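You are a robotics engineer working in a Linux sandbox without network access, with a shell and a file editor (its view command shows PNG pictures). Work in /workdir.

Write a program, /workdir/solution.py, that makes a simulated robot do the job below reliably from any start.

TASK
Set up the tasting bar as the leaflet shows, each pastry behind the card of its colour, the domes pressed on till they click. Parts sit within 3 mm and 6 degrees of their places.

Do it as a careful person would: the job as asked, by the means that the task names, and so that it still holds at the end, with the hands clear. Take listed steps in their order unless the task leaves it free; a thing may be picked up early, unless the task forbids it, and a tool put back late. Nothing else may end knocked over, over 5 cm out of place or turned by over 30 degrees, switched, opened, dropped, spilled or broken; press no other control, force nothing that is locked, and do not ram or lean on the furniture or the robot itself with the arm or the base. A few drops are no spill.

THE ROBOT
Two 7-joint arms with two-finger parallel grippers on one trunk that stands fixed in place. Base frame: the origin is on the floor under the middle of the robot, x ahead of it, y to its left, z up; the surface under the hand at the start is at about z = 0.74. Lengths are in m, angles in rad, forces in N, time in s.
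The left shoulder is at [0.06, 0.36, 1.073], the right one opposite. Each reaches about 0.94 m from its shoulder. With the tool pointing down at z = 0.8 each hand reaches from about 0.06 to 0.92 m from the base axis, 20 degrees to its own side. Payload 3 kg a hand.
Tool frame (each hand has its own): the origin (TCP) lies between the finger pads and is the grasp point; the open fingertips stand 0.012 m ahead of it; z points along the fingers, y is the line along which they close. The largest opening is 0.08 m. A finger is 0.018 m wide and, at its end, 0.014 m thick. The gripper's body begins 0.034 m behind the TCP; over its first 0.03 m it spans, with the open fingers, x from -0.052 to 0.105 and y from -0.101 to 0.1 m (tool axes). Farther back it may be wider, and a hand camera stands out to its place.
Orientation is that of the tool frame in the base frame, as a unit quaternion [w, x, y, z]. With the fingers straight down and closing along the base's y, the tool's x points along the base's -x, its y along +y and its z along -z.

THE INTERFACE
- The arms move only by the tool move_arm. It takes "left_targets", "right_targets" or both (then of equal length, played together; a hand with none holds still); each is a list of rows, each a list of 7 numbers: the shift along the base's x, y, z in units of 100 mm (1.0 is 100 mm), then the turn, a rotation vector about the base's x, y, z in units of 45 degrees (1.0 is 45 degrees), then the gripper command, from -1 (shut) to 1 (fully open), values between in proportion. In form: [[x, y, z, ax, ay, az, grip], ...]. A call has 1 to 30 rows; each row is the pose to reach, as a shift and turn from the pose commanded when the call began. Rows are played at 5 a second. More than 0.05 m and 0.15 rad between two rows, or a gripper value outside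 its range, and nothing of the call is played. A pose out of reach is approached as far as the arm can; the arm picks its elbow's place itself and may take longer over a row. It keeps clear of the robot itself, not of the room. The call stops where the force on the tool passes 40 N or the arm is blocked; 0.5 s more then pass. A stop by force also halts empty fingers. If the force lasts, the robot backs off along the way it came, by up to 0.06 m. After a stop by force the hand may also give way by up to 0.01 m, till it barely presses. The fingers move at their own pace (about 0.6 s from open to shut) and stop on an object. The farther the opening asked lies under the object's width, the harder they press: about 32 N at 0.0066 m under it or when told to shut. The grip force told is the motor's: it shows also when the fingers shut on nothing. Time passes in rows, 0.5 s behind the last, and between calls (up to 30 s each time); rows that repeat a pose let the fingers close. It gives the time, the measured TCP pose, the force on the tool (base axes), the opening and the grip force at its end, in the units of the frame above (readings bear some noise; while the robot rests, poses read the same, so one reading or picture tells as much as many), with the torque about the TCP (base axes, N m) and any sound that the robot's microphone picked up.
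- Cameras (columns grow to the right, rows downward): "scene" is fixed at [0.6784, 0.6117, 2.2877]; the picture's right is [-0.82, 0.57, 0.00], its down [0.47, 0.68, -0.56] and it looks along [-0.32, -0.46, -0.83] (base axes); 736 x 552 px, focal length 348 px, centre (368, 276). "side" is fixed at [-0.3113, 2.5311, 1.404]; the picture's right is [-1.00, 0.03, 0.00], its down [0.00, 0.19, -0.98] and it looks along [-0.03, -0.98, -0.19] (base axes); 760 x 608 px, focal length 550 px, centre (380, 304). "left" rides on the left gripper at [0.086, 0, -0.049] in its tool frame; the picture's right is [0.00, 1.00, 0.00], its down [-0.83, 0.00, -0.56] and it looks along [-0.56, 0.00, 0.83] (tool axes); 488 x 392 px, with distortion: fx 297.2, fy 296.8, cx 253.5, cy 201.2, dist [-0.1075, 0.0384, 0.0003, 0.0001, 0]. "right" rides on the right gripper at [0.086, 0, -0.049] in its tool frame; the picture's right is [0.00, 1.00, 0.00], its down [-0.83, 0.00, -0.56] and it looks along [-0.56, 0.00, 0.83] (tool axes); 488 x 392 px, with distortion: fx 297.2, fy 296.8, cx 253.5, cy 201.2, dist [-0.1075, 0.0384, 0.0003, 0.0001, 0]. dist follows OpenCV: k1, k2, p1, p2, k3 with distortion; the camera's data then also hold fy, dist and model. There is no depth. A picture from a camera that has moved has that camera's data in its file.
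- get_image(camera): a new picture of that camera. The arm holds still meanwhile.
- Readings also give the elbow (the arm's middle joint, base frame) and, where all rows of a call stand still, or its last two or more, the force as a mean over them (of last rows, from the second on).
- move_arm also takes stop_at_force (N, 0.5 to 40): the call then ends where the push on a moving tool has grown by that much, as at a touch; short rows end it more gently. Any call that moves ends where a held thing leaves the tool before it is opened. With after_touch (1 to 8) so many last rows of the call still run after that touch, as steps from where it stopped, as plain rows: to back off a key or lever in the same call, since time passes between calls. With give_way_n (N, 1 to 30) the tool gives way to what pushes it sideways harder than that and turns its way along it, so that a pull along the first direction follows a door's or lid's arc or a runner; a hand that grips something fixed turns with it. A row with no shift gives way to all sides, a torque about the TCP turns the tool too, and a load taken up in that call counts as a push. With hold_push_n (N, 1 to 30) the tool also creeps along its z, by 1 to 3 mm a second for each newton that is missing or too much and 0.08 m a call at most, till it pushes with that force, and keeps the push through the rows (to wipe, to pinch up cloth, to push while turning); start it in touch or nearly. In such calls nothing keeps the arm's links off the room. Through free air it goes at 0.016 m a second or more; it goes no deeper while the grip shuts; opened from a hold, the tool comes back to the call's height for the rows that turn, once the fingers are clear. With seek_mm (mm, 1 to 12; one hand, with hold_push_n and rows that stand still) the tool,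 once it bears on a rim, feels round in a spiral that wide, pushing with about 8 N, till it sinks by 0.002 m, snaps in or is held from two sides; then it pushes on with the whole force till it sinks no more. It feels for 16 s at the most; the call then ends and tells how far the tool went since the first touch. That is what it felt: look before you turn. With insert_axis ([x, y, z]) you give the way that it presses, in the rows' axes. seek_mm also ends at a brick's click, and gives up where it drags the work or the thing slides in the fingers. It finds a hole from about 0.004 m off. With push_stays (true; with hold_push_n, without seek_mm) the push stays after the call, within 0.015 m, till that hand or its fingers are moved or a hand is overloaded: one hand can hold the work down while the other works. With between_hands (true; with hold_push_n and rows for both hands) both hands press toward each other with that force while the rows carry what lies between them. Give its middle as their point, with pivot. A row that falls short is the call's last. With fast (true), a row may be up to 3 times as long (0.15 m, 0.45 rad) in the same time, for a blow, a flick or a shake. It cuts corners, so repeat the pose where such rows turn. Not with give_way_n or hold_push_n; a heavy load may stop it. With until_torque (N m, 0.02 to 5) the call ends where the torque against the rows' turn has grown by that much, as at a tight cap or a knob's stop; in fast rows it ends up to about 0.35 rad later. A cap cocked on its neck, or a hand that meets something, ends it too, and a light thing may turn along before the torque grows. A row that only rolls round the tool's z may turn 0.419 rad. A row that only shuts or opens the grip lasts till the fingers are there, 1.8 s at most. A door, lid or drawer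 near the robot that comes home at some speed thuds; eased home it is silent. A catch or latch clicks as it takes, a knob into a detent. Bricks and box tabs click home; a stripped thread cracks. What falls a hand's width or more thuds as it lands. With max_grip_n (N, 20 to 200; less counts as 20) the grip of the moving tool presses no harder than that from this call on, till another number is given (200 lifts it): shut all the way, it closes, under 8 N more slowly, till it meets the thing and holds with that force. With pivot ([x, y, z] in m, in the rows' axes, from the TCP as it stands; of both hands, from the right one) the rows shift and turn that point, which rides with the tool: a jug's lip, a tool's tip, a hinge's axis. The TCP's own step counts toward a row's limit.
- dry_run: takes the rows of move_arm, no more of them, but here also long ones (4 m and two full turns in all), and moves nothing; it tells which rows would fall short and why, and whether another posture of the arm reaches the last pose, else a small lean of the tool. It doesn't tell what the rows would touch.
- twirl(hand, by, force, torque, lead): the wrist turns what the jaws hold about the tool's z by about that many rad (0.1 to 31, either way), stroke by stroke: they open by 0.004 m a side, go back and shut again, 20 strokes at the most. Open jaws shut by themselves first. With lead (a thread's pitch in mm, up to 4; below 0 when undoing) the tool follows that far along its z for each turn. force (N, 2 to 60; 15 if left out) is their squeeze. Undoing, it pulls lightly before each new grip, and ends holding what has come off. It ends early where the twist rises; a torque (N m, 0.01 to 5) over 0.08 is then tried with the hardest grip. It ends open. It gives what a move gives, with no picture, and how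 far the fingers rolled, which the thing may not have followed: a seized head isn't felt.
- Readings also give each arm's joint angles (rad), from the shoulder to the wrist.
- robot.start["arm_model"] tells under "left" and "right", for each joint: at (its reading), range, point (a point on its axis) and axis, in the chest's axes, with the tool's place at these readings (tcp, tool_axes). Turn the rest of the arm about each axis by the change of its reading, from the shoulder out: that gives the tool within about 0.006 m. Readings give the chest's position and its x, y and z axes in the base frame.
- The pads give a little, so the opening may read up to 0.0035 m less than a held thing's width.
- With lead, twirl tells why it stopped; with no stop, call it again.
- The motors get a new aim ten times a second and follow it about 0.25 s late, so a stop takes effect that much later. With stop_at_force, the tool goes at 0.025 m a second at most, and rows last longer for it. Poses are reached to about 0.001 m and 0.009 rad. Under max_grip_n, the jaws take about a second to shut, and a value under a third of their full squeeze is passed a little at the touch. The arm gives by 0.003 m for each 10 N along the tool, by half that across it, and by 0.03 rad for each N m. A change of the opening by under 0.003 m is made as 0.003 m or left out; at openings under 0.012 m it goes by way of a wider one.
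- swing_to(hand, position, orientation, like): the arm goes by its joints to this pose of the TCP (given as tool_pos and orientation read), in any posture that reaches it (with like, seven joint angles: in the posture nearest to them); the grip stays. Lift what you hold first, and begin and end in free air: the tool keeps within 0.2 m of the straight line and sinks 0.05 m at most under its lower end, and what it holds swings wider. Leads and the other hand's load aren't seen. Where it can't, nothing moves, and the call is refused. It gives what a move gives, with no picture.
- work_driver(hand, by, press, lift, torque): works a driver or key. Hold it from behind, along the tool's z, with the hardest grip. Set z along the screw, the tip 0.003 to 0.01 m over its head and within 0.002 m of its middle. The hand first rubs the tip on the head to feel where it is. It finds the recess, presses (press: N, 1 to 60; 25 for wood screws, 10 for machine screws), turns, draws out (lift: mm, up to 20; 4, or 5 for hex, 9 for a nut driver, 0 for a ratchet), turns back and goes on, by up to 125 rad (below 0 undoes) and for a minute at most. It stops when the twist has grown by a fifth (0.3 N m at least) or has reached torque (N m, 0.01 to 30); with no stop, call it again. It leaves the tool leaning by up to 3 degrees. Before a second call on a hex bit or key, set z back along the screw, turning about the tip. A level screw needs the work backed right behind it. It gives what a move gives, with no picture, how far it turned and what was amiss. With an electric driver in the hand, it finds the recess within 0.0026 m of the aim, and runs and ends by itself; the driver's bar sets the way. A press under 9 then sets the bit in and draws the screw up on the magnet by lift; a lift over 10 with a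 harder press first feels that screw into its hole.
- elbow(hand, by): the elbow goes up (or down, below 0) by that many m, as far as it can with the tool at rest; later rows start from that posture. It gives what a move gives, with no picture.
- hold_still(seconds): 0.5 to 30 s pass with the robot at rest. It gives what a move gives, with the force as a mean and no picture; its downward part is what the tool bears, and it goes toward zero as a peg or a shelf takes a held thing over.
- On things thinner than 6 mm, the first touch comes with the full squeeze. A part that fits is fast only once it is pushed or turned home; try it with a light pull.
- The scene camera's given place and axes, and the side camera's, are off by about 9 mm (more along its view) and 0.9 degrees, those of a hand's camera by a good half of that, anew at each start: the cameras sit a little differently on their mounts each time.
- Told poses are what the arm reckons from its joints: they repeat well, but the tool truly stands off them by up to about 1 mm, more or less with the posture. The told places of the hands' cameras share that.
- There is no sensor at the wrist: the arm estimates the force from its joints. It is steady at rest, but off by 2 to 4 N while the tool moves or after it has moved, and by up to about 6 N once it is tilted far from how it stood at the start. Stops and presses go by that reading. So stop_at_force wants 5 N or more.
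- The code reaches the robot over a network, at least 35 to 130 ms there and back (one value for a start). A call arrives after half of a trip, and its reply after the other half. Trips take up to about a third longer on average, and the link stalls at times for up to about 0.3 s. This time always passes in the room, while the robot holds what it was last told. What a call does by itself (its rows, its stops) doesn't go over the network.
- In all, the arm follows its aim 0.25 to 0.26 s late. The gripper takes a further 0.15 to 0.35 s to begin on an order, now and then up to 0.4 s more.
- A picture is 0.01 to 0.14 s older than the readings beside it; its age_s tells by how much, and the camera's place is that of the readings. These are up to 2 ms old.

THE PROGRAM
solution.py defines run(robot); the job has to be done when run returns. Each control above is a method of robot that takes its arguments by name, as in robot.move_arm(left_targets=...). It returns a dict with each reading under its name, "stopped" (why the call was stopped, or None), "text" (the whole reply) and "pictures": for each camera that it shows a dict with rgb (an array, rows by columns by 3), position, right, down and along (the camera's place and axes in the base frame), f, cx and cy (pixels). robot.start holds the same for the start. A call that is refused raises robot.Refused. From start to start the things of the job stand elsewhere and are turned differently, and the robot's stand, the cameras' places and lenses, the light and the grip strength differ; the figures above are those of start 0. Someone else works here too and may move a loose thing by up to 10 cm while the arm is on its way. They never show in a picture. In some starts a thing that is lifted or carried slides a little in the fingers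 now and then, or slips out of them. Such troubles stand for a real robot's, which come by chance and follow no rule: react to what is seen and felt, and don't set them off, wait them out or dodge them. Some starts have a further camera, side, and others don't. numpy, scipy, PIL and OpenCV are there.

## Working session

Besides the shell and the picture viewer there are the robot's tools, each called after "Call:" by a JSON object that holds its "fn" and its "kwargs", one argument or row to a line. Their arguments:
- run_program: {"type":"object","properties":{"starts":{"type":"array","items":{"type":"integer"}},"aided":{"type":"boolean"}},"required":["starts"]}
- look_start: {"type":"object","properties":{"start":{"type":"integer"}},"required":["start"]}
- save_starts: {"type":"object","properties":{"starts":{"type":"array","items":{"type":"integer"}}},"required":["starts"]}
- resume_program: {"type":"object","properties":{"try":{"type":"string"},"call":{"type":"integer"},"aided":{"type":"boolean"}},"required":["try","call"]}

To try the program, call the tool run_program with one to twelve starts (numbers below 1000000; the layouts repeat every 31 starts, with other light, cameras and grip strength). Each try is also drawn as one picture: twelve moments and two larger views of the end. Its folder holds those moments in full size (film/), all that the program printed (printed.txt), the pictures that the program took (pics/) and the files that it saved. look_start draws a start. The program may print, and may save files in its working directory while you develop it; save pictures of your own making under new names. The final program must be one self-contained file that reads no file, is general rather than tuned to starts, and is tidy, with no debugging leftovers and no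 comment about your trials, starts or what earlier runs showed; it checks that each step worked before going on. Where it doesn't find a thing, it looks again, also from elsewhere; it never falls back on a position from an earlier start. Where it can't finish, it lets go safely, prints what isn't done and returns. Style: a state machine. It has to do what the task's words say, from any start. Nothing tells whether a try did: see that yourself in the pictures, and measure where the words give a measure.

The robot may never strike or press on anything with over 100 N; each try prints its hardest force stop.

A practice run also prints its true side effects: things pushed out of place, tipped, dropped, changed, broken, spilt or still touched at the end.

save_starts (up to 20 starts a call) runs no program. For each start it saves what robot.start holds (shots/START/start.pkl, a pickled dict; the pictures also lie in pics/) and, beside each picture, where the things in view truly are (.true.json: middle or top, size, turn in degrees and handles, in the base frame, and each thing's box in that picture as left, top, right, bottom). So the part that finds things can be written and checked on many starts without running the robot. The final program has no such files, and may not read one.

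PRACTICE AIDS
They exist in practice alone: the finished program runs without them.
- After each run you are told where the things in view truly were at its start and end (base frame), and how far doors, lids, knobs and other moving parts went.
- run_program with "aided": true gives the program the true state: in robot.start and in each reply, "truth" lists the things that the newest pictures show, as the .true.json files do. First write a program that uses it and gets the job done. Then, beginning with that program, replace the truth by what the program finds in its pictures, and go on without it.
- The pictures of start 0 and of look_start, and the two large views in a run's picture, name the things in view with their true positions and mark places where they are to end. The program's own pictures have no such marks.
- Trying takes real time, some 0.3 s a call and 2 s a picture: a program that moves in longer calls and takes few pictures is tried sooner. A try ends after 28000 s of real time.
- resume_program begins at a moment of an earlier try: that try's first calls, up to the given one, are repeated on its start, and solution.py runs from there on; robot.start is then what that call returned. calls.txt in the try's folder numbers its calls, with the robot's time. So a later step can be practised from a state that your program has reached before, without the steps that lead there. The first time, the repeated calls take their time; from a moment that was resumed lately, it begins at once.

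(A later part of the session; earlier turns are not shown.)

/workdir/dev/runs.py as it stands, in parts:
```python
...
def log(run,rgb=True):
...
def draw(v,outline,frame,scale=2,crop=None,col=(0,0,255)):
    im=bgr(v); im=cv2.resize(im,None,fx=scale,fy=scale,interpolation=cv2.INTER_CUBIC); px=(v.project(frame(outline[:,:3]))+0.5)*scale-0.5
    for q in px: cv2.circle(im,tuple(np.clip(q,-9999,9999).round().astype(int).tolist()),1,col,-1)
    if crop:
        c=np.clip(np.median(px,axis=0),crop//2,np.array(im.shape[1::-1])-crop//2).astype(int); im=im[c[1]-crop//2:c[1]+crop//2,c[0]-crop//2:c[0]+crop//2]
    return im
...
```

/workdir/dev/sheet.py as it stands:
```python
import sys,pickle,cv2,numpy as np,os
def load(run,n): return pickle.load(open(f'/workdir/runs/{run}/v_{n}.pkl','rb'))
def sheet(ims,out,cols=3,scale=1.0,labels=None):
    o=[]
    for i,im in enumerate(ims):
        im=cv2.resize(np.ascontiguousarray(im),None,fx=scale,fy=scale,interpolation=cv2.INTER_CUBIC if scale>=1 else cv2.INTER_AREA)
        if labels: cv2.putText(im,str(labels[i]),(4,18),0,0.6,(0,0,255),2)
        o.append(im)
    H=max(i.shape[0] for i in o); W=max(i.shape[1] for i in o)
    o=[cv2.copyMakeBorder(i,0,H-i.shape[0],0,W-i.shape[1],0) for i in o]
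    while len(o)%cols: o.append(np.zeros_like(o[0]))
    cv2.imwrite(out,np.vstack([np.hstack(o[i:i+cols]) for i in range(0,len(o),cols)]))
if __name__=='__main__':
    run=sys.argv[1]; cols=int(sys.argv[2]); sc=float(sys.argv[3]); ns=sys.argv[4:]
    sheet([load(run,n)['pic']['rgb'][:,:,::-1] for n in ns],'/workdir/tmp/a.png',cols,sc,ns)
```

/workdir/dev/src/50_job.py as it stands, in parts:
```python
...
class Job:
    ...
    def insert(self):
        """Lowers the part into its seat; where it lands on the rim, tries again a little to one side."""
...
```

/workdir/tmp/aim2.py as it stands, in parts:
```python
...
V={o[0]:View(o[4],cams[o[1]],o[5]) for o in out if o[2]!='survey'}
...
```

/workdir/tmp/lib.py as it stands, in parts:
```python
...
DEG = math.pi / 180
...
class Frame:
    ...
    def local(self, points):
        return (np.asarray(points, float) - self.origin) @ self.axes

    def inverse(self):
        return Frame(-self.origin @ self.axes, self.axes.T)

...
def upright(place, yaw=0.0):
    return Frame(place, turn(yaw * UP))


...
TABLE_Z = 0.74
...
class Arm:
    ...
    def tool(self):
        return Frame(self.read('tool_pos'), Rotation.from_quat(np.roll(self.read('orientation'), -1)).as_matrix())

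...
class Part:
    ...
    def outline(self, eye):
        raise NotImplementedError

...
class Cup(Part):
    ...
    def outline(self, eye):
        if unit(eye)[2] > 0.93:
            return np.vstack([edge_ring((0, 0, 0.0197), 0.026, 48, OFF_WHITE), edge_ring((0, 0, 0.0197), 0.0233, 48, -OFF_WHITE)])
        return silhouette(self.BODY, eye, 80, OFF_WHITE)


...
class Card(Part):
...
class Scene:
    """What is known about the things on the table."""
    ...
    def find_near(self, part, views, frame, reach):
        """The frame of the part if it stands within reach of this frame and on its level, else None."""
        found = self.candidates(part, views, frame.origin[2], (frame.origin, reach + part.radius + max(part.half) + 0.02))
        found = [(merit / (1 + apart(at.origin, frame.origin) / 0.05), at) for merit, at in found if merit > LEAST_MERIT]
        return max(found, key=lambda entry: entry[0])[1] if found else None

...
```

```bash
cd /workdir && cat dev/logger.py dev/runs.py dev/t_plan.py dev/show.py dev/pic.py; cat tmp/aim.py tmp/inh.py; ls runs tmp dev
```

```text
import pickle as _pk
class _Logged:
    def __init__(s,robot):
        s._r=robot; s.start=robot.start; s.Refused=robot.Refused; s._f=open('log.pkl','wb'); s.n=0; s._put('start',{},robot.start); s.t=0
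    def _put(s,name,kw,r):
        r=dict(r); r['pictures']={c:{k:v for k,v in p.items() if k!='rgb'} for c,p in r.get('pictures',{}).items()}
        s.t=r.get('t',getattr(s,'t',0))
        _pk.dump((s.n,name,kw,r),s._f); s._f.flush()
    def __getattr__(s,name):
        def f(**kw):
            r=getattr(s._r,name)(**kw); s.n+=1; s._put(name,kw,r); return r
        return f
_run=run
def run(robot):
    global LOG
    LOG=_Logged(robot); tr=open('trace.txt','w')
    def wrapped(name):
        f=getattr(Job,name)
        def g(self):
            n=LOG.n; r=f(self); p=self.plan
            print(n,'%.0f'%LOG.t,name,'>',r.name,p and p.part,p and p.arm.name,file=tr,flush=True); return r
        setattr(Job,name,g)
    if 'Job' in globals():
        for st in State:
            if st.name!='DONE': wrapped(st.name.lower())
    _run(LOG)
import pickle,cv2,numpy as np,glob,os,sys,json
sys.path.insert(0,'/workdir/dev')
from sheet import sheet
def lib():
    g={}
    exec(compile(''.join(open(f).read() for f in sorted(glob.glob('/workdir/dev/src/*.py'))),'/workdir/tmp/lib.py','exec'),g)
    open('/workdir/tmp/lib.py','w').write(''.join(open(f).read() for f in sorted(glob.glob('/workdir/dev/src/*.py'))))
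    return g
def log(run,rgb=True):
    d=run if '/' in run else f'/workdir/runs/{run}'; o=[]
    fs=iter(sorted([f for f in glob.glob(d+'/pics/*.png') if not os.path.basename(f).startswith('000')],key=lambda f:int(os.path.basename(f).split('_')[0])))
    with open(d+'/log.pkl','rb') as f:
        while True:
            try: n,name,kw,r=pickle.load(f)
            except EOFError: break
            if rgb:
                for c,p in r['pictures'].items():
                    fn=f'{d}/pics/000_{c}.png' if name=='start' else (next(fs) if name=='get_image' else '')
                    if os.path.exists(fn): p['rgb']=cv2.imread(fn)[:,:,::-1].copy(); p['file']=os.path.basename(fn)
            o.append((n,name,kw,r))
    return o
def pics(run):
    "list of (n, hand, picture, readings)"
    o=[];rd=None
    for n,name,kw,r in log(run):
        if 'left_tool_pos' in r: rd=r
        if name=='get_image': o.append((n,kw['camera'],r['pictures'][kw['camera']],rd))
    return o
def truth(start):
    th={}
    for f in glob.glob(f'/workdir/shots/{start%31}/pics/*.true.json'):
        for t in json.load(open(f))['things']: th[(t['name'],tuple(t['centre']))]=t
    return list(th.values())
if __name__=='__main__':
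    run=sys.argv[1]; cols=int(sys.argv[2]); sc=float(sys.argv[3]); ns=[int(a) for a in sys.argv[4:]]
    fs=sorted(glob.glob(f'/workdir/runs/{run}/pics/*.png'),key=lambda f:int(os.path.basename(f).split('_')[0]))
    num=lambda f:int(os.path.basename(f).split('_')[0])
    if len(ns)==2 and ns[1]<0: fs=[f for f in fs if ns[0]<=num(f)<=-ns[1]]
    else: fs=[f for f in fs if (num(f) in ns if ns else num(f)>0)]
    sheet([cv2.imread(f) for f in fs],'/workdir/tmp/a.png',cols,sc,[os.path.basename(f)[:-4] for f in fs])
def survey(G,run,n=None):
    L=log(run); st=L[0][3]; cams={}; views={'left':[],'right':[]}
    for h in views:
        w,x,y,z=st[h+'_orientation']; cams[h]=G['Camera'](st['pictures'][h],G['Frame'](st[h+'_tool_pos'],G['Rotation'].from_quat([x,y,z,w]).as_matrix()))
    for k,h,p,rd in pics(run)[:n]: views[h].append(G['View'](p,cams[h],rd[h+'_grip_width']))
    return cams,views
SURV=lambda: sorted(glob.glob('/workdir/runs/00[67]_start*'),key=lambda r:int(r.split('start')[1]))

def calibrated(G,run,n=12):
    cams,views=survey(G,run,n)
    for h in views:
        cams[h].correction[:3]=G['find_pads'](views[h])
        for v in views[h]: v.update()
    b=G['spot_board'](views['left']+views['right']); fits={h:G['calibrate'](views[h],b) for h in views}
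    return cams,views,fits
def bgr(v,gain=150): return np.clip(v.colour[:,:,::-1]*gain,0,255).astype(np.uint8).copy()
def draw(v,outline,frame,scale=2,crop=None,col=(0,0,255)):
    im=bgr(v); im=cv2.resize(im,None,fx=scale,fy=scale,interpolation=cv2.INTER_CUBIC); px=(v.project(frame(outline[:,:3]))+0.5)*scale-0.5
    for q in px: cv2.circle(im,tuple(np.clip(q,-9999,9999).round().astype(int).tolist()),1,col,-1)
    if crop:
        c=np.clip(np.median(px,axis=0),crop//2,np.array(im.shape[1::-1])-crop//2).astype(int); im=im[c[1]-crop//2:c[1]+crop//2,c[0]-crop//2:c[0]+crop//2]
    return im
def side(v,c,nx,ny,res,grid=5,gain=150):
    d=np.array(c)-v.place; d[2]=0; d/=np.linalg.norm(d); ex=np.array([d[1],-d[0],0]); ey=np.array([0,0,1.])
    gx,gy=np.meshgrid((np.arange(nx)-nx//2)*res,-(np.arange(ny)-ny//2)*res)
    uv=v.project(np.array(c)+gx[...,None]*ex+gy[...,None]*ey).astype(np.float32)
    im=cv2.remap(bgr(v,gain),uv[...,0],uv[...,1],cv2.INTER_CUBIC); k=grid/1000/res
    for i in range(-40,41):
        x=int(round(nx//2+i*k)); y=int(round(ny//2-i*k))
        if i%2==0: cv2.putText(im,str(i*grid),(x-10,12),0,.35,(0,0,255)); cv2.putText(im,str(i*grid),(0,y+4),0,.35,(0,0,255))
        for j in range(-40,41): cv2.circle(im,(x,int(round(ny//2-j*k))),1,(0,0,255),-1)
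    return im
def closeups(G,run,start,startrun=None):
    "dict file number -> View, using the stored calibration of that start"
    cal=pickle.load(open('/workdir/tmp/cal.pkl','rb')); cams=survey(G,startrun or [r for r in SURV() if r.endswith('start%d'%start)][0],0)[0]; o={}
    for h in cams: cams[h].correction,cams[h].table_tint=cal[start,h][:2]
    for k,h,p,rd in pics(run): o[int(p['file'].split('_')[0])]=G['View'](p,cams[h],rd[h+'_grip_width'])
    return o
import sys,time; sys.path.insert(0,'/workdir/dev')
from runs import *
G=lib(); globals().update(G)
scenes=pickle.load(open('/workdir/tmp/scenes.pkl','rb'))
TN={'cup':'cup','pastry':'bak','card':'flav','toothpick pot':'pot','rod':'rod','sign':'tasting sign','dome':'dome'}
class FakeArm(Arm):
    pose=None
def load(s):
    sc=Scene()
    if s in scenes:
        d=scenes[s]; sc.board=upright(*d['board']); sc.leaflet=upright(*d['leaflet'])
        for p,f in zip(sc.parts,d['parts']): p.frame=upright(*f)
    else:
        T=truth(s); B=[t for t in T if 'board' in t['name']][0]; sc.board=upright((*B['centre'][:2],.74),B['yaw']*DEG)
        for p in sc.parts:
            t=[t for t in T if TN[p.name] in t['name'] and (p.flavour or '') in t['name']]
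            if t: T.remove(t[0]); p.frame=upright((*t[0]['centre'][:2],.74+p.stands_at),t[0]['yaw']*DEG)
        c=np.array([p.frame.origin for p in sc.parts if isinstance(p,Card) and p.frame]); sc.leaflet=upright((c[:,0].max()+.05,c[:,1].mean(),.74),-90*DEG)
    sc.note_holders(); return sc
if __name__=='__main__':
  for s in map(int,sys.argv[1:]) if sys.argv[1:] else range(31):
    sc=load(s); t0=time.time()
    class R: start=pickle.load(open(f'/workdir/shots/{s}/start.pkl','rb'))
    link=Link(R); arms=[FakeArm(link,'left'),FakeArm(link,'right')]
    for a in arms: a.pose=a.park
    o=[]; seats=list_seats()
    for kind,group in itertools.groupby(seats,key=lambda s:s.kind):
        group=list(group); line=kind.name[:2]+':'
        while group:
            jobs=[(p,se) for se in group for p in sc.parts if se.takes(p) and p.frame and not p.seat]
            if not jobs: break
            ok=None; k=0
            for k,pl in enumerate(itertools.islice(make_plans(sc,arms,jobs),40)):
                if has_routes(sc,pl): ok=pl; break
            if not ok: line+=' FAIL%d(%s)'%(k,','.join({str(j[0])[:3] for j in jobs})); break
            line+=' %s%s%s'%(pl.arm.name[0],'%d'%round(pl.pick[4]/DEG) if abs(pl.pick[4])>.01 else '','#%d'%k if k else '')+('[%.0f]'%pl.cost if pl.cost>12 else '')
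            pl.part.seat=pl.seat; sc.move_board(sc.board); group.remove(pl.seat)
            for a in arms: a.pose=raised(pl.place,.06) if a is pl.arm else a.park
        if len(line)>3: o.append(line)
    print(s,'|'.join(o),'%.0fs'%(time.time()-t0),flush=True)
"show.py RUN a b [truth name] : calls a..b, compact (mm)"
import sys; sys.path.insert(0,'/workdir/dev')
from runs import *
run=sys.argv[1]; L=log(run,False); name=sys.argv[4] if len(sys.argv)>4 else None
mm=lambda v:' '.join('%.1f'%(x*1000) for x in v)
k=0
for n,c,kw,r in L:
    if c=='get_image': k+=1
    if not int(sys.argv[2])<=n<=int(sys.argv[3]) or c=='dry_run': continue
    tr=''
    if name: tr=' | '.join('%s t%s y%s'%(' '.join('%.0f'%(x*1000) for x in t['centre']),t['tilt'],t['yaw']) for t in r.get('truth',[]) if name in t['name'])
    if c=='move_arm':
        h='left' if 'left_targets' in kw else 'right'; rows=kw[h+'_targets']; e=rows[-1]
        print(n,'%.0f'%r['t'],h[0],len(rows),*[v for k_,v in kw.items() if 'targets' not in k_],'d(%.1f %.1f %.1f)'%tuple(np.array(e[:3])*100),'@',mm(r[h+'_tool_pos']),'F',*r[h+'_ft_force'],'w%.1f g%.1f'%(r[h+'_grip_width']*1000,r[h+'_grasp_force']),(r['stopped'] or '').replace('stopped in ','').replace('the ','').replace(' hand','')[:42],r.get('heard') or '',tr)
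    else: print(n,c,'#%d'%k if c=='get_image' else '',tr)
"pic.py RUN cols scale call.. : pictures of these calls -> tmp/a.png"
import sys; sys.path.insert(0,'/workdir/dev')
from runs import *
P={n:p for n,h,p,rd in pics(sys.argv[1])}; ns=[int(a) for a in sys.argv[4:]]
sheet([P[n]['rgb'][:,:,::-1].copy() for n in ns],'/workdir/tmp/a.png',int(sys.argv[2]),float(sys.argv[3]),[str(n) for n in ns])
import sys; sys.path.insert(0,'/workdir/dev')
from runs import *
G=lib(); globals().update(G)
run='013_start0'
cams,views,fits=calibrated(G,run)
print({h:(np.round(f.frame.origin*1e3,1),round(f.frame.yaw/DEG,2),round(f.share,2),f.count) for h,f in fits.items()})
board=upright(np.mean([f.frame.origin for f in fits.values()],axis=0)*[1,1,0]+TABLE_Z*UP,np.mean([f.frame.yaw for f in fits.values()]))
tr=[l.split() for l in open(f'runs/{run}/trace.txt')]
st=[(int(t[0]),t[2],' '.join(t[5:-1])) for t in tr]
P=pics(run); L={n:r for n,c,kw,r in log(run,False)}
out=[]
for n,h,p,rd in P:
    s=[x for x in st if x[0]<n][-1]
    out.append((n,h,s[1],s[2],p,rd[h+'_grip_width'],L[n].get('truth')))
pickle.dump((out,{h:(c.seat.origin,c.seat.axes,c.correction,c.table_tint) for h,c in cams.items()},(board.origin,board.yaw)),open('tmp/013.pkl','wb'))
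print(' '.join('%d:%s:%s'%(o[0],o[2][:3],o[3][:9].replace(' ','')) for o in out if o[2]!='survey'))
import sys; sys.path.insert(0,'/workdir/tmp')
from aim2 import *
K={'cup':Cup,'pastry':Pastry,'dome':Dome,'card':Card,'pot':Pot,'rod':Rod}
TN={'cup':'cup','pastry':'bak','card':'flav','pot':'pot','rod':'rod','dome':'dome'}
sc=Scene(); ims=[]
for n,h,s,name,p,w,T in out:
    if s not in('approach','grasp','aim'): continue
    v=V[n]; words=name.split(); part=K[words[-1]](words[0] if words[0] in FLAVOURS else None)
    if s=='approach':
        fr=sc.find_near(part,[v],upright((*v.tool.origin[:2],TABLE_Z+part.stands_at)),0.03); 
        if fr: f=sc.measure(part,[v],fr); print('\n',n,name,'app %.2f %d'%(f.share,f.count),end=' ')
        continue
    if s=='grasp': held=v.tool.inverse()@fr; held.origin[1]=0
    f=fit_body([v],part.held_outline,v.tool@held,(0.002,0.0005,0.005,0,2*DEG,0),(16,8,4,2),about=v.tool)
    ch=v.tool.inverse()@f.frame@held.inverse()
    tt=[t for t in T if TN[words[-1]] in t['name'] and (part.flavour or '') in t['name'] and np.linalg.norm(np.array(t['centre'])-v.tool.origin)<.06]
    tz=''
    if tt: e=v.tool.local(tt[0]['centre'])-held((0,0,part.height/2)); tz='T%.0f,%.0f'%(e[0]*1e3,e[2]*1e3)
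    d=v.tool.local(f.frame((0,0,part.height/2)))-held((0,0,part.height/2))
    print('| %.1f %.1f %.1f p%.1f %.2f %d'%(*(d*1e3),cv2.Rodrigues(ch.axes)[0][1,0]/DEG,f.share,f.count),tz,end=' ')
dev:
ba.py
base.py
build.sh
exp_a.py
exp_b.py
exp_c.py
exp_common.py
exp_d.py
exp_e.py
exp_survey.py
geo.py
logger.py
none.py
pic.py
runs.py
sheet.py
show.py
slides.py
src
src_old
t_cal.py
t_find.py
t_pad.py
t_plan.py
t_shape.py

runs:
003_start0
004_start0
005_start0
006_start0
006_start5
007_start1
007_start10
007_start11
007_start12
007_start13
007_start2
007_start3
007_start4
007_start6
007_start7
007_start8
007_start9
008_start0
009_start0
010_start0
011_start12
012_start12
013_start0
014_start0
014_start31
014_start62
015_start0
015_start31
015_start62
015_start93
016_start0
016_start31
016_start62
016_start93
017_start0
017_start62
017_start93
018_start0
018_start31
018_start62
018_start93
019_start0
019_start124
019_start155
019_start62
020_start124
020_start155
020_start62
021_start0
021_start124
021_start155

tmp:
013.pkl
X0.pkl
X1.pkl
a.png
aim.py
aim2.py
b.png
band.py
cal.pkl
e.py
e1.py
gap.py
inh.py
lay.py
lib.py
ov.py
ov0.png
ov12.png
ov16.png
ov2.py
ov3.py
ov4.png
ov4.py
ov5.py
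ov8.png
p1.txt
p2.txt
q.py
scenes.pkl
why.py
```

View /workdir/start0/pics/000_scene.png

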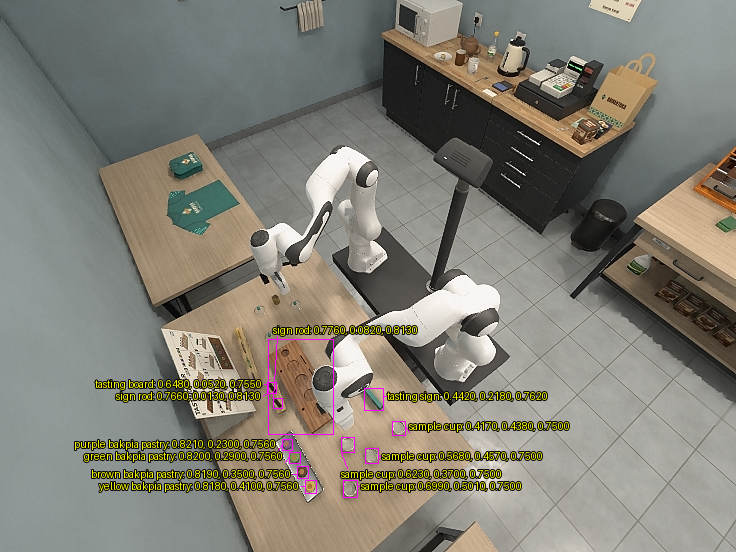

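```bash
cd /workdir && (python3 dev/t_plan.py $(seq 0 15) > tmp/p1.txt 2>&1 & python3 dev/t_plan.py $(seq 16 30) > tmp/p2.txt 2>&1; wait); cat tmp/p1.txt tmp/p2.txt; cat tmp/lay.py tmp/aim2.py; cat dev/exp_e.py dev/exp_a.py dev/exp_common.py
```

```text
0 cu: l l l l10|pa: l l l l|do: l r r l-10|ca: r-10 r-10 r-10 r-10|to: r|ro: l l|si: r 3s
1 cu: l l10 l10 l10|pa: l-20 l-20 FAIL0(gre,pur)|do: l l r r|ca: r-10 r-10 r-10 r-10|to: r|ro: l l|si: r 2s
2 cu: l l10 l l10|pa: l l l-10 l|do: r r r l|ca: r-10 r-10 r r-10|to: r|ro: r l|si: r10 3s
3 cu: l l10 l10 l35[13]|pa: l l l-10 l|do: r r l r|ca: r-10 r-10 r-10 r-10|to: r|ro: r l|si: l 3s
4 cu: l l l10 l|pa: l-10 l-10 l-10 l-10|do: l r r r|ca: r-10 r-10 r FAIL0(pur)|to: l|ro: l l|si: r 3s
5 cu: l l l10 l10|pa: l-10 l-20 l-20 FAIL0(pur)|do: r r l r|ca: r-10 r-10 r r-10|to: r|ro: l l|si: r 2s
6 cu: l l l10 l10|pa: l-10 l l-10 l|do: r r r l|ca: r-10 r-10 r FAIL0(pur)|to: r10|ro: r l|si: l 3s
7 cu: l l l10 r|pa: l l l-10 l-20|do: r r r l-10|ca: r-10 r-10 r-10 FAIL0(pur)|to: r|ro: l l|si: l 3s
8 cu: l l l l-10|pa: l l-10 l l-10|do: l r r r|ca: r-10 r r-10 FAIL0(pur)|to: r|ro: r r|si: l 3s
9 cu: l l l l35|pa: l l l-10 l-10|do: r r r l|ca: r-10 r-10 r FAIL0(pur)|to: r10|ro: r r|si: l 3s
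10 cu: l l10 l l-10|pa: l l l10 l|do: r r r r10|ca: r-10 r-10 r-10 r|to: r|ro: l l-10|si: l 3s
11 cu: l l l l10|pa: l-10 l l l-10|do: r r r l|ca: r-10 r-10 r-10 FAIL0(pur)|to: r|ro: r r-10|si: l 3s
12 cu: l l l l10|pa: l l l l-10|do: l r r r-20|ca: r-10 r-10 r-20 r28|to: r|ro: l-10 l-10|si: l 3s
13 cu: l l l-10 r-10|pa: l l-10 l-20 l-20|do: r r r l|ca: r-10 r r-10 r|to: r|ro: r r|si: r20 3s
14 cu: l l10 l|pa: l l l l|ca: r r r28 FAIL0(pur)|to: r|ro: l l|si: l 2s
15 cu: l l l l10|pa: l l-10 l l|ca: r r r FAIL0(pur)|ro: r r-10|si: r 2s
16 cu: l l l l|pa: l-10 l l l-20|ca: r-10 r-10 r-10 r-10|ro: r-20 l-20|si: r 2s
17 cu: l l10 l l10|pa: l l l l|ca: r r r r-20|ro: l l|si: r 2s
18 cu: l l r l-20|pa: l-10 l l-20 l-20|ca: r r r FAIL0(pur)|ro: r r-10|si: r10 2s
19 cu: l l10 l10 l-20|pa: l l10 l l|ca: r r-10 l-20[26] FAIL0(pur)|ro: l l|si: l 2s
20 cu: l l10 l10 l28|pa: l l l-10 l|ca: r r r r|ro: l-10 l-20|si: l 2s
21 cu: l l l10 l|pa: l-10 l-10 l-10 l-10|ca: r r r-10 r20|ro: l-20 l-20|si: l 2s
22 cu: l l r l-20|pa: l-10 l-20 l-20 l35|ca: r r r FAIL0(pur)|ro: r r-10|si: r10 2s
23 cu: l l10 l-10 FAIL0(cup)|pa: l l l l|ca: r r r r-20|ro: l-10 l-10|si: l 2s
24 cu: l l l10 l|pa: l l l l|ca: r r r-10 r|ro: r-10 r-10|si: r 2s
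25 cu: l l l FAIL0(cup)|pa: l l l l|ca: r r r FAIL0(pur)|ro: r r-10|si: l 2s
26 cu: l l10 l10 l|pa: l35 l35 l28 FAIL0(pur)|ca: r r r r-10|ro: l l-10|si: l 2s
27 cu: l l10 l10 l|pa: l l l-10 l-10|ca: r r r-20 r-10|ro: l l|si: l 2s
28 cu: l l l l20|pa: l35 l28[14] FAIL0(pur,gre)|ca: r r r-10 r|ro: l l|si: r 1s
29 cu: l l l r|pa: l-10 l-10 l-20 l-20|ca: r r r FAIL0(pur)|ro: r r|si: l 2s
30 cu: l l l l|pa: l l l l-10|ca: r r r FAIL0(pur)|ro: r r-10|si: r 2s
import sys; sys.path.insert(0,'/workdir/dev')
from t_plan import *
def drawscene(sc,title):
    S=500; im=np.full((460,820,3),255,np.uint8)
    P=lambda p:(int(410-p[1]*S),int(560-p[0]*S))
    col={'cup':(150,150,150),'pastry':(0,0,255),'dome':(200,150,0),'card':(200,0,200),'toothpick pot':(0,160,200),'rod':(0,0,0),'sign':(120,120,0)}
    for so in sc.furniture():
        h=cv2.convexHull(np.array([P(p) for p in so.hull],np.int32)); cv2.polylines(im,[h],True,(0,120,0),1)
    for p in sc.parts:
        if p.frame:
            for so in p.solids(p.frame):
                h=cv2.convexHull(np.array([P(q) for q in so.hull],np.int32)); cv2.polylines(im,[h],True,col[p.name],2)
    for x in WELL_X: cv2.circle(im,P(sc.board((x,0,0))),13,(0,120,0),1); cv2.line(im,P(sc.board((x-.025,SLOT_Y,0))),P(sc.board((x+.025,SLOT_Y,0))),(0,120,0),1)
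    for s in (1,-1):
        for r in (.7,.8,.9): cv2.circle(im,P((.06,.36*s)),int(r*S),(220,220,220),1)
    cv2.putText(im,title,(5,25),0,.8,(0,0,0),2); return im
if __name__=='__main__':
    ims=[drawscene(load(int(s)),s) for s in sys.argv[1:]]
    sheet(ims,'/workdir/tmp/a.png',2,1.0,['']*len(ims))
import sys; sys.path.insert(0,'/workdir/dev')
from runs import *
G=lib(); globals().update(G)
out,C,B=pickle.load(open('tmp/013.pkl','rb')); board=upright(*B)
cams={}
for h,(o,a,c,t) in C.items():
    cam=Camera.__new__(Camera); cam.seat=Frame(o,a); cam.correction=c; cam.table_tint=t; cams[h]=cam
V={o[0]:View(o[4],cams[o[1]],o[5]) for o in out if o[2]!='survey'}
if __name__=='__main__':
  for n,h,s,name,p,w,T in out:
    if s not in('aim','check'): continue
    v=V[n]; at=board.local(v.tool.origin); about=board@upright((at[0],at[1],0))
    f=fit_body([v],board_outline,board,(0.004,0.004,0,0,0,0.01),about=about)
    d=f.frame(about.origin*0+[at[0],at[1],0])-about.origin
    tb=[t for t in T if 'board' in t['name']]
    print(n,h[0],s[:3],name[:10],'h%.0f'%(at[2]*1e3),'d %.1f %.1f y%.2f'%(d[0]*1e3,d[1]*1e3,(f.frame.yaw-board.yaw)/DEG),'%.2f %d'%(f.share,f.count),tb and tb[0]['centre'][:2])
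def run(robot):
    link=Link(robot); L,R=Arm(link,'left'),Arm(link,'right')
    L.move(L.park)
    g=lambda w:2*w/.08-1
    def go(ws,dz=0,**o):
        t=link.readings['t']
        r=link.call('move_arm',left_targets=[[0,0,dz*10*min(1,(k+1)/2),0,0,0,g(w)] for k,w in enumerate(ws)],**o); L.asked_opening=ws[-1]
        seen.append((L.opening*1e3,bool(r['stopped']),r['t']-t))
    def w1(): go([.0405]*3,.004); go([.0352,.0352,.0365,.0365],-.004); go([.0365])
    def w2(): go([.0405]*3); go([.0352,.0365,.0365]); go([.0365])
    for (x,y),v in zip([(.82,.29),(.818,.41),(.821,.23),(.819,.35)],(w1,w2,w1,w2)):
        p=pose_at((x,y,.7674),70*DEG); L.set_opening(.056,max_grip_n=20)
        L.move(raised(L.pose,max(0,.84-L.pose[2])),raised(p,.07)); L.lower(p,5)
        res=[]
        for i in range(25):
            seen=[]; v(); res.append((min(s[0] for s in seen),L.opening*1e3,float(L.read('grasp_force')),any(s[1] for s in seen),seen[2][2]>1.05,seen[1][2]))
            if i in (0,12):
                st=L.move(raised(p,.06),raised(p,.06)+[-.1,0,0,.5,0,0],raised(p,.06),raised(p,.002))
                if st: print('carry',st[:60])
                L.move(p)
        a=np.array(res,float); print(v.__name__,'min',*np.round(np.sort(a[:,0])[[0,1,12]],1),'w',*np.round(np.sort(a[:,1])[[0,12,-2,-1]],1),'g',*np.round(np.sort(a[:,2])[[0,12,-1]],1),'stops',a[:,3].sum(),'late',a[:,4].sum(),'dt',*np.round(np.sort(a[:,5])[[12,-3,-2,-1]],1))
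    L.set_opening(.056); L.move(raised(L.pose,.07))
def run(robot):
    link=Link(robot); L,R=Arm(link,'left'),Arm(link,'right')
    for a in (L,R): a.move(a.park)
    T=lambda name:[t for t in link.readings['truth'] if name in t['name']]
    def over(a,p,h=.06,top=.95): a.move(raised(a.pose,max(0,top-a.pose[2])),np.r_[p[:2],top,p[3:]],raised(p,h)); a.look()
    def grip(a,w,rows,**o):
        a.asked_opening=w; z=np.zeros((rows,3)); r=link.call('move_arm',**a.rows(z,z),**o); return '%.1f/%.1f%s'%(a.opening*1e3,a.read('grasp_force'),'!' if r['stopped'] else '')
    P=[(.82,.29),(.818,.41),(.821,.23),(.819,.35)]
    for (x,y),(frm,rows,mg) in zip(P,[(.056,3,20),(.056,1,200),(.042,1,20),(.042,1,200)]):
        p=pose_at((x,y,.7674),70*DEG); L.set_opening(.056); over(L,p,top=.9 if L.pose[2]<1 else .95); L.lower(p,5); o=[]
        for k in range(9):
            grip(L,frm,1,max_grip_n=mg); o.append(grip(L,.034,rows,max_grip_n=mg))
        print(frm,rows,mg,*o); L.set_opening(.056)
    L.set_opening(.04,max_grip_n=200); p=pose_at((.776,.082,.8604),0); over(L,p,top=.97); L.lower(p,5); L.set_opening(0); L.move(raised(p,.05)); o=[]
    for k,pitch in enumerate((0,0,0,-10,-10,20)):
        p=pose_at((.50,.05,.8524),0,L.pose[4]); L.move(raised(p,.05),raised(p,.01)); L.lower(raised(p,-.004),5,.001); z=L.pose[2]
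        L.set_opening(.024); L.set_opening(.04); L.move(raised(L.pose,.06),speed=.1); link.call('hold_still',seconds=4); L.look()
        t=min(T('rod'),key=lambda t:t['centre'][0]); o.append('%.4f %s t%s'%(z,t['centre'],t['tilt']))
        if t['tilt']>5 or k==5: break
        p=pose_at((*t['centre'][:2],.8524),0,pitch*DEG); L.move(raised(p,.06)); L.lower(p,5); L.set_opening(0)
    print(*o,sep=' | '); L.move(raised(L.pose,.05),L.park)
    C=[(.784,-.325),(.794,-.246),(.804,-.166)]
    for (x,y),(tips,mg) in zip(C,[(.019,20),(.0145,20),(.019,200)]):
        p=pose_at((x,y,.75+tips+.0138),-7*DEG,-10*DEG); R.set_opening(.064); over(R,p,top=.9); R.lower(p,5); R.set_opening(0,max_grip_n=mg); R.move(raised(p,.03),speed=.05)
        q=raised(p,.03)+[-.05,0,0,0,0,0]
        for k in range(8):
            R.move(q); R.move(q+[-.02,.08,.02,.2,0,0])
            if R.opening<.04: break
        R.move(q); R.set_opening(.064)
def say(a,tag=''):
    r=a.link.readings
    txt=[l for l in r['text'].split('\n') if not (l.startswith(('left','right','chest','t:','stops so')))]; txt=[l[:60] for l in txt]
    print(tag,'t%.1f'%r['t'],np.round(a.read('tool_pos'),4),'F',a.read('ft_force'),'w',a.read('grip_width'),'g',a.read('grasp_force'),txt)
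def rel(a,shifts,**o):
    g=float(np.clip(a.asked_opening/0.04-1,-1,1))
    return a.link.call('move_arm',**{a.name+'_targets':[[*[float(x)*10 for x in s],0,0,0,g] for s in shifts]},**o)['stopped']
def grip(a,w,n=3,**o):
    a.asked_opening=w; rel(a,[(0,0,0)]*n,**o)
def down(a,d,step=0.001,**o):
    n=int(round(d/step)); return rel(a,[(0,0,-step*(i+1)) for i in range(n)],**o)
def up(a,d,step=0.01):
    n=math.ceil(d/step); return rel(a,[(0,0,d*(i+1)/n) for i in range(n)])
def pic(a): return a.link.call('get_image',camera=a.name)
def goto(a,p,yaw,pitch=0,H=0.95):
    c=a.pose
    a.move(pose_at((c[0],c[1],max(H,c[2])),*c[3:]),pose_at((p[0],p[1],H),yaw*DEG,pitch*DEG),pose_at(p,yaw*DEG,pitch*DEG),rest=2)
    a.move(pose_at(p,yaw*DEG,pitch*DEG),rest=1)
```

```bash
cd /workdir
cp dev/src/50_job.py dev/src_old/50_job_v1.py
python3 - <<'E'
import sys,re,collections; sys.path.insert(0,'dev')
from runs import *
c=collections.Counter()
for run in ['013_start0','021_start0','009_start0','012_start12']:
    try: L=log(run,False)
    except Exception as e: continue
    for n,name,kw,r in L:
        for l in r.get('text','').split('\n'):
            if not l.startswith(('left_','right_','chest','t:')): c[name,re.sub(r'-?\d+\.?\d*','#',l)[:200]]+=1
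for k,v in c.most_common(30): print(v,k)
E
python3 tmp/inh.py | cut -c1-220
```

```text
597 ('move_arm', "left joints allow a turn about the tool's z of: [#, #]")
354 ('move_arm', "right joints allow a turn about the tool's z of: [#, #]")
213 ('get_image', 'taken')
148 ('dry_run', 'every row is in reach')
87 ('move_arm', 'stops so far: #, the hardest at # N')
39 ('move_arm', "stopped in row # (right hand): the force on the tool changed by as much as was asked; the commanded pose now lies on the row's line, as far along as the tool got")
32 ('move_arm', "stopped in row # (left hand): the force on the tool changed by as much as was asked; the commanded pose now lies on the row's line, as far along as the tool got")
9 ('move_arm', 'right hand out of reach, approached as far as the arm can: row # (row #: joint # at its end (# is at the shoulder); short by # m and # rad)')
9 ('move_arm', 'right hand out of reach, approached as far as the arm can: row # (row #: the arm is stretched; short by # m and # rad)')
6 ('move_arm', 'stopped in row # (left hand): the held thing left the tool; the commanded pose is now the measured one')
4 ('move_arm', 'heard: snap')
2 ('move_arm', 'stopped in row # (right hand): the held thing left the tool; the commanded pose is now the measured one')
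2 ('move_arm', 'stopped in row # (right hand): the force on the tool passed its limit at # N (the readings are from after the stop); the commanded pose is now the measured one')
1 ('start', "left joints allow a turn about the tool's z of: [#, #]")

 50 cup app 0.97 78 | 0.9 -0.1 -0.6 p-0.2 0.79 49 T0,0 | 1.0 -0.1 -0.6 p-0.3 0.66 41 T1,-0 | 0.8 -0.1 -0.3 p-0.3 1.00 62 T1,-0 
 70 cup app 0.97 78 | 0.9 -0.0 -0.7 p0.1 0.70 42 T-0,-0 | 0.9 0.0 -0.6 p0.1 0.67 40 T1,0 | 0.8 -0.0 -0.5 p-0.1 0.98 59 T1,0 
 90 cup app 1.00 80 | 0.5 -0.0 -0.5 p-0.4 0.77 47 T1,0 | 0.7 0.0 -0.9 p-1.4 0.75 46 T-1,0 | 0.5 0.0 -0.3 p-0.2 1.00 61 T0,0 
 110 cup app 0.97 78 | 0.4 0.1 -0.1 p-0.3 0.97 61 T0,0 | 0.4 0.1 -0.1 p-0.4 0.94 59 T1,0 | 0.5 0.1 -0.2 p-0.3 1.00 63 T-0,-0 
 130 green pastry app 0.99 99 | -0.9 -0.2 1.3 p-1.9 0.60 50 T2,0 | -0.2 -0.2 0.7 p-2.0 0.61 51 T2,1 | -0.4 -0.2 0.9 p-1.9 0.61 51 T2,1 
 150 purple pastry app 0.89 89 | -2.8 0.1 1.0 p-1.2 0.52 44 T-1,0 | -2.4 -0.4 0.5 p-1.3 0.60 50 T-0,-0 | -1.2 0.2 -0.1 p-1.2 0.60 50 T-0,0 
 170 yellow pastry app 0.99 99 | -1.5 -0.7 -0.7 p-4.0 0.41 34 T0,0 | -0.3 -0.8 -1.4 p-3.5 0.39 32 T-1,-0 | -2.4 -0.3 0.7 p-1.2 0.54 45 T-1,0 
 190 brown pastry app 0.97 97 
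 230 brown pastry app 0.64 64 | -0.8 0.1 1.8 p0.3 0.75 65 T3,0 
 285 dome app 1.00 40 | 0.2 0.1 -0.5 p0.2 0.92 11  | 0.2 0.5 -0.4 p-0.1 0.69 9  | 0.3 0.0 -0.2 p0.3 0.58 7  
 315 dome app 1.00 40 | -0.0 -0.0 -0.6 p0.1 0.92 11  | 0.5 0.1 6.1 p0.3 0.67 10  | 0.9 -0.1 5.2 p0.3 1.00 13  
 344 dome app 1.00 40 | -0.3 -0.4 0.1 p-0.1 1.00 13  | 0.0 -0.1 -0.4 p0.2 0.92 11  | -0.1 -0.1 -0.2 p0.0 0.85 11  
 379 brown card app 0.93 55 | 8.6 -0.3 -4.5 p7.4 0.75 54 T2,-0 | 1.5 0.1 -2.1 p-2.5 0.86 62 T2,0 | 6.7 -0.9 -3.6 p6.9 0.73 53 T2,-1 
 399 green card app 0.80 48 | 1.5 0.1 -1.5 p1.1 0.40 29 T2,-0 | 1.3 0.1 -1.8 p-3.0 1.00 73 T2,0 | 1.5 0.1 -1.9 p-3.3 1.00 73 T2,-0 
 419 yellow card app 0.93 56 | 1.3 0.0 -1.0 p2.6 0.48 36 T2,-0 | 1.4 0.1 4.4 p-1.1 0.92 73 T4,6 
 477 purple card app 0.80 48 | 2.1 0.1 -2.0 p4.4 0.61 45 T2,-0 | 1.6 0.1 -2.3 p-3.2 0.93 69 T2,-1 | 1.9 0.2 -2.5 p-3.3 0.96 70 T3,-0 
 594 purple card app 0.58 35 
 597 purple card app 0.66 39 
 648 purple card app 0.57 34 
 651 purple card app 0.64 38 
 702 toothpick pot app 0.75 60 | -0.8 0.1 1.2 p-0.6 0.57 33  | 0.2 0.1 -1.6 p0.4 0.41 23  | 0.2 0.5 -0.2 p-0.3 0.42 24  
 724 rod app 0.95 114 | 0.1 -0.0 0.5 p-1.2 0.93 85 T-0,-1 | 0.1 -0.0 0.7 p-0.9 0.93 85 T-0,0 | 0.2 0.0 0.5 p-1.0 0.92 84 T-1,0 
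 752 rod app 0.92 110 | 0.6 0.1 -1.4 p0.0 0.91 80 T0,-0 | 0.6 0.1 0.6 p-1.0 0.92 83 T0,0 | 0.5 0.1 0.7 p-1.0 0.91 82 T0,-0 
```

```bash
cd /workdir && cat > tmp/card.py <<'E'
import sys; sys.path.insert(0,'/workdir/tmp')
from aim2 import *
sc=Scene(); ims=[]; k=0
for n,h,s,name,p,w,T in out:
    if 'card' not in name or s not in('approach','grasp','aim') or not 370<n<415: continue
    v=V[n]; part=Card(name.split()[0])
    if s=='approach':
        fr=sc.find_near(part,[v],upright((*v.tool.origin[:2],TABLE_Z+part.stands_at)),0.03)
        print(n,np.round(fr.origin*1e3,1),round(fr.yaw/DEG,1),[(t['centre'],t['size'],t['yaw'],t['tilt']) for t in T if part.flavour in t['name'] and 'flav' in t['name']],np.round(v.place*1e3))
        f=fr
    else:
        if s=='grasp': held=v.tool.inverse()@fr; held.origin[1]=0
        f=v.tool@held
    ims.append(draw(v,part.outline(f.local(v.place)),f,3,480))
sheet(ims,'tmp/a.png',4,0.8,['']*len(ims))
E
python3 tmp/card.py
```

```text
379 [ 796.1 -244.3  750. ] -96.9 [([0.794, -0.246, 0.768], [0.05, 0.003, 0.036], -97.0, 0)] [ 710. -240.  890.]
399 [ 806.5 -164.8  750. ] -97.4 [([0.804, -0.166, 0.768], [0.05, 0.003, 0.036], -97.0, 0)] [ 713. -160.  875.]
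```

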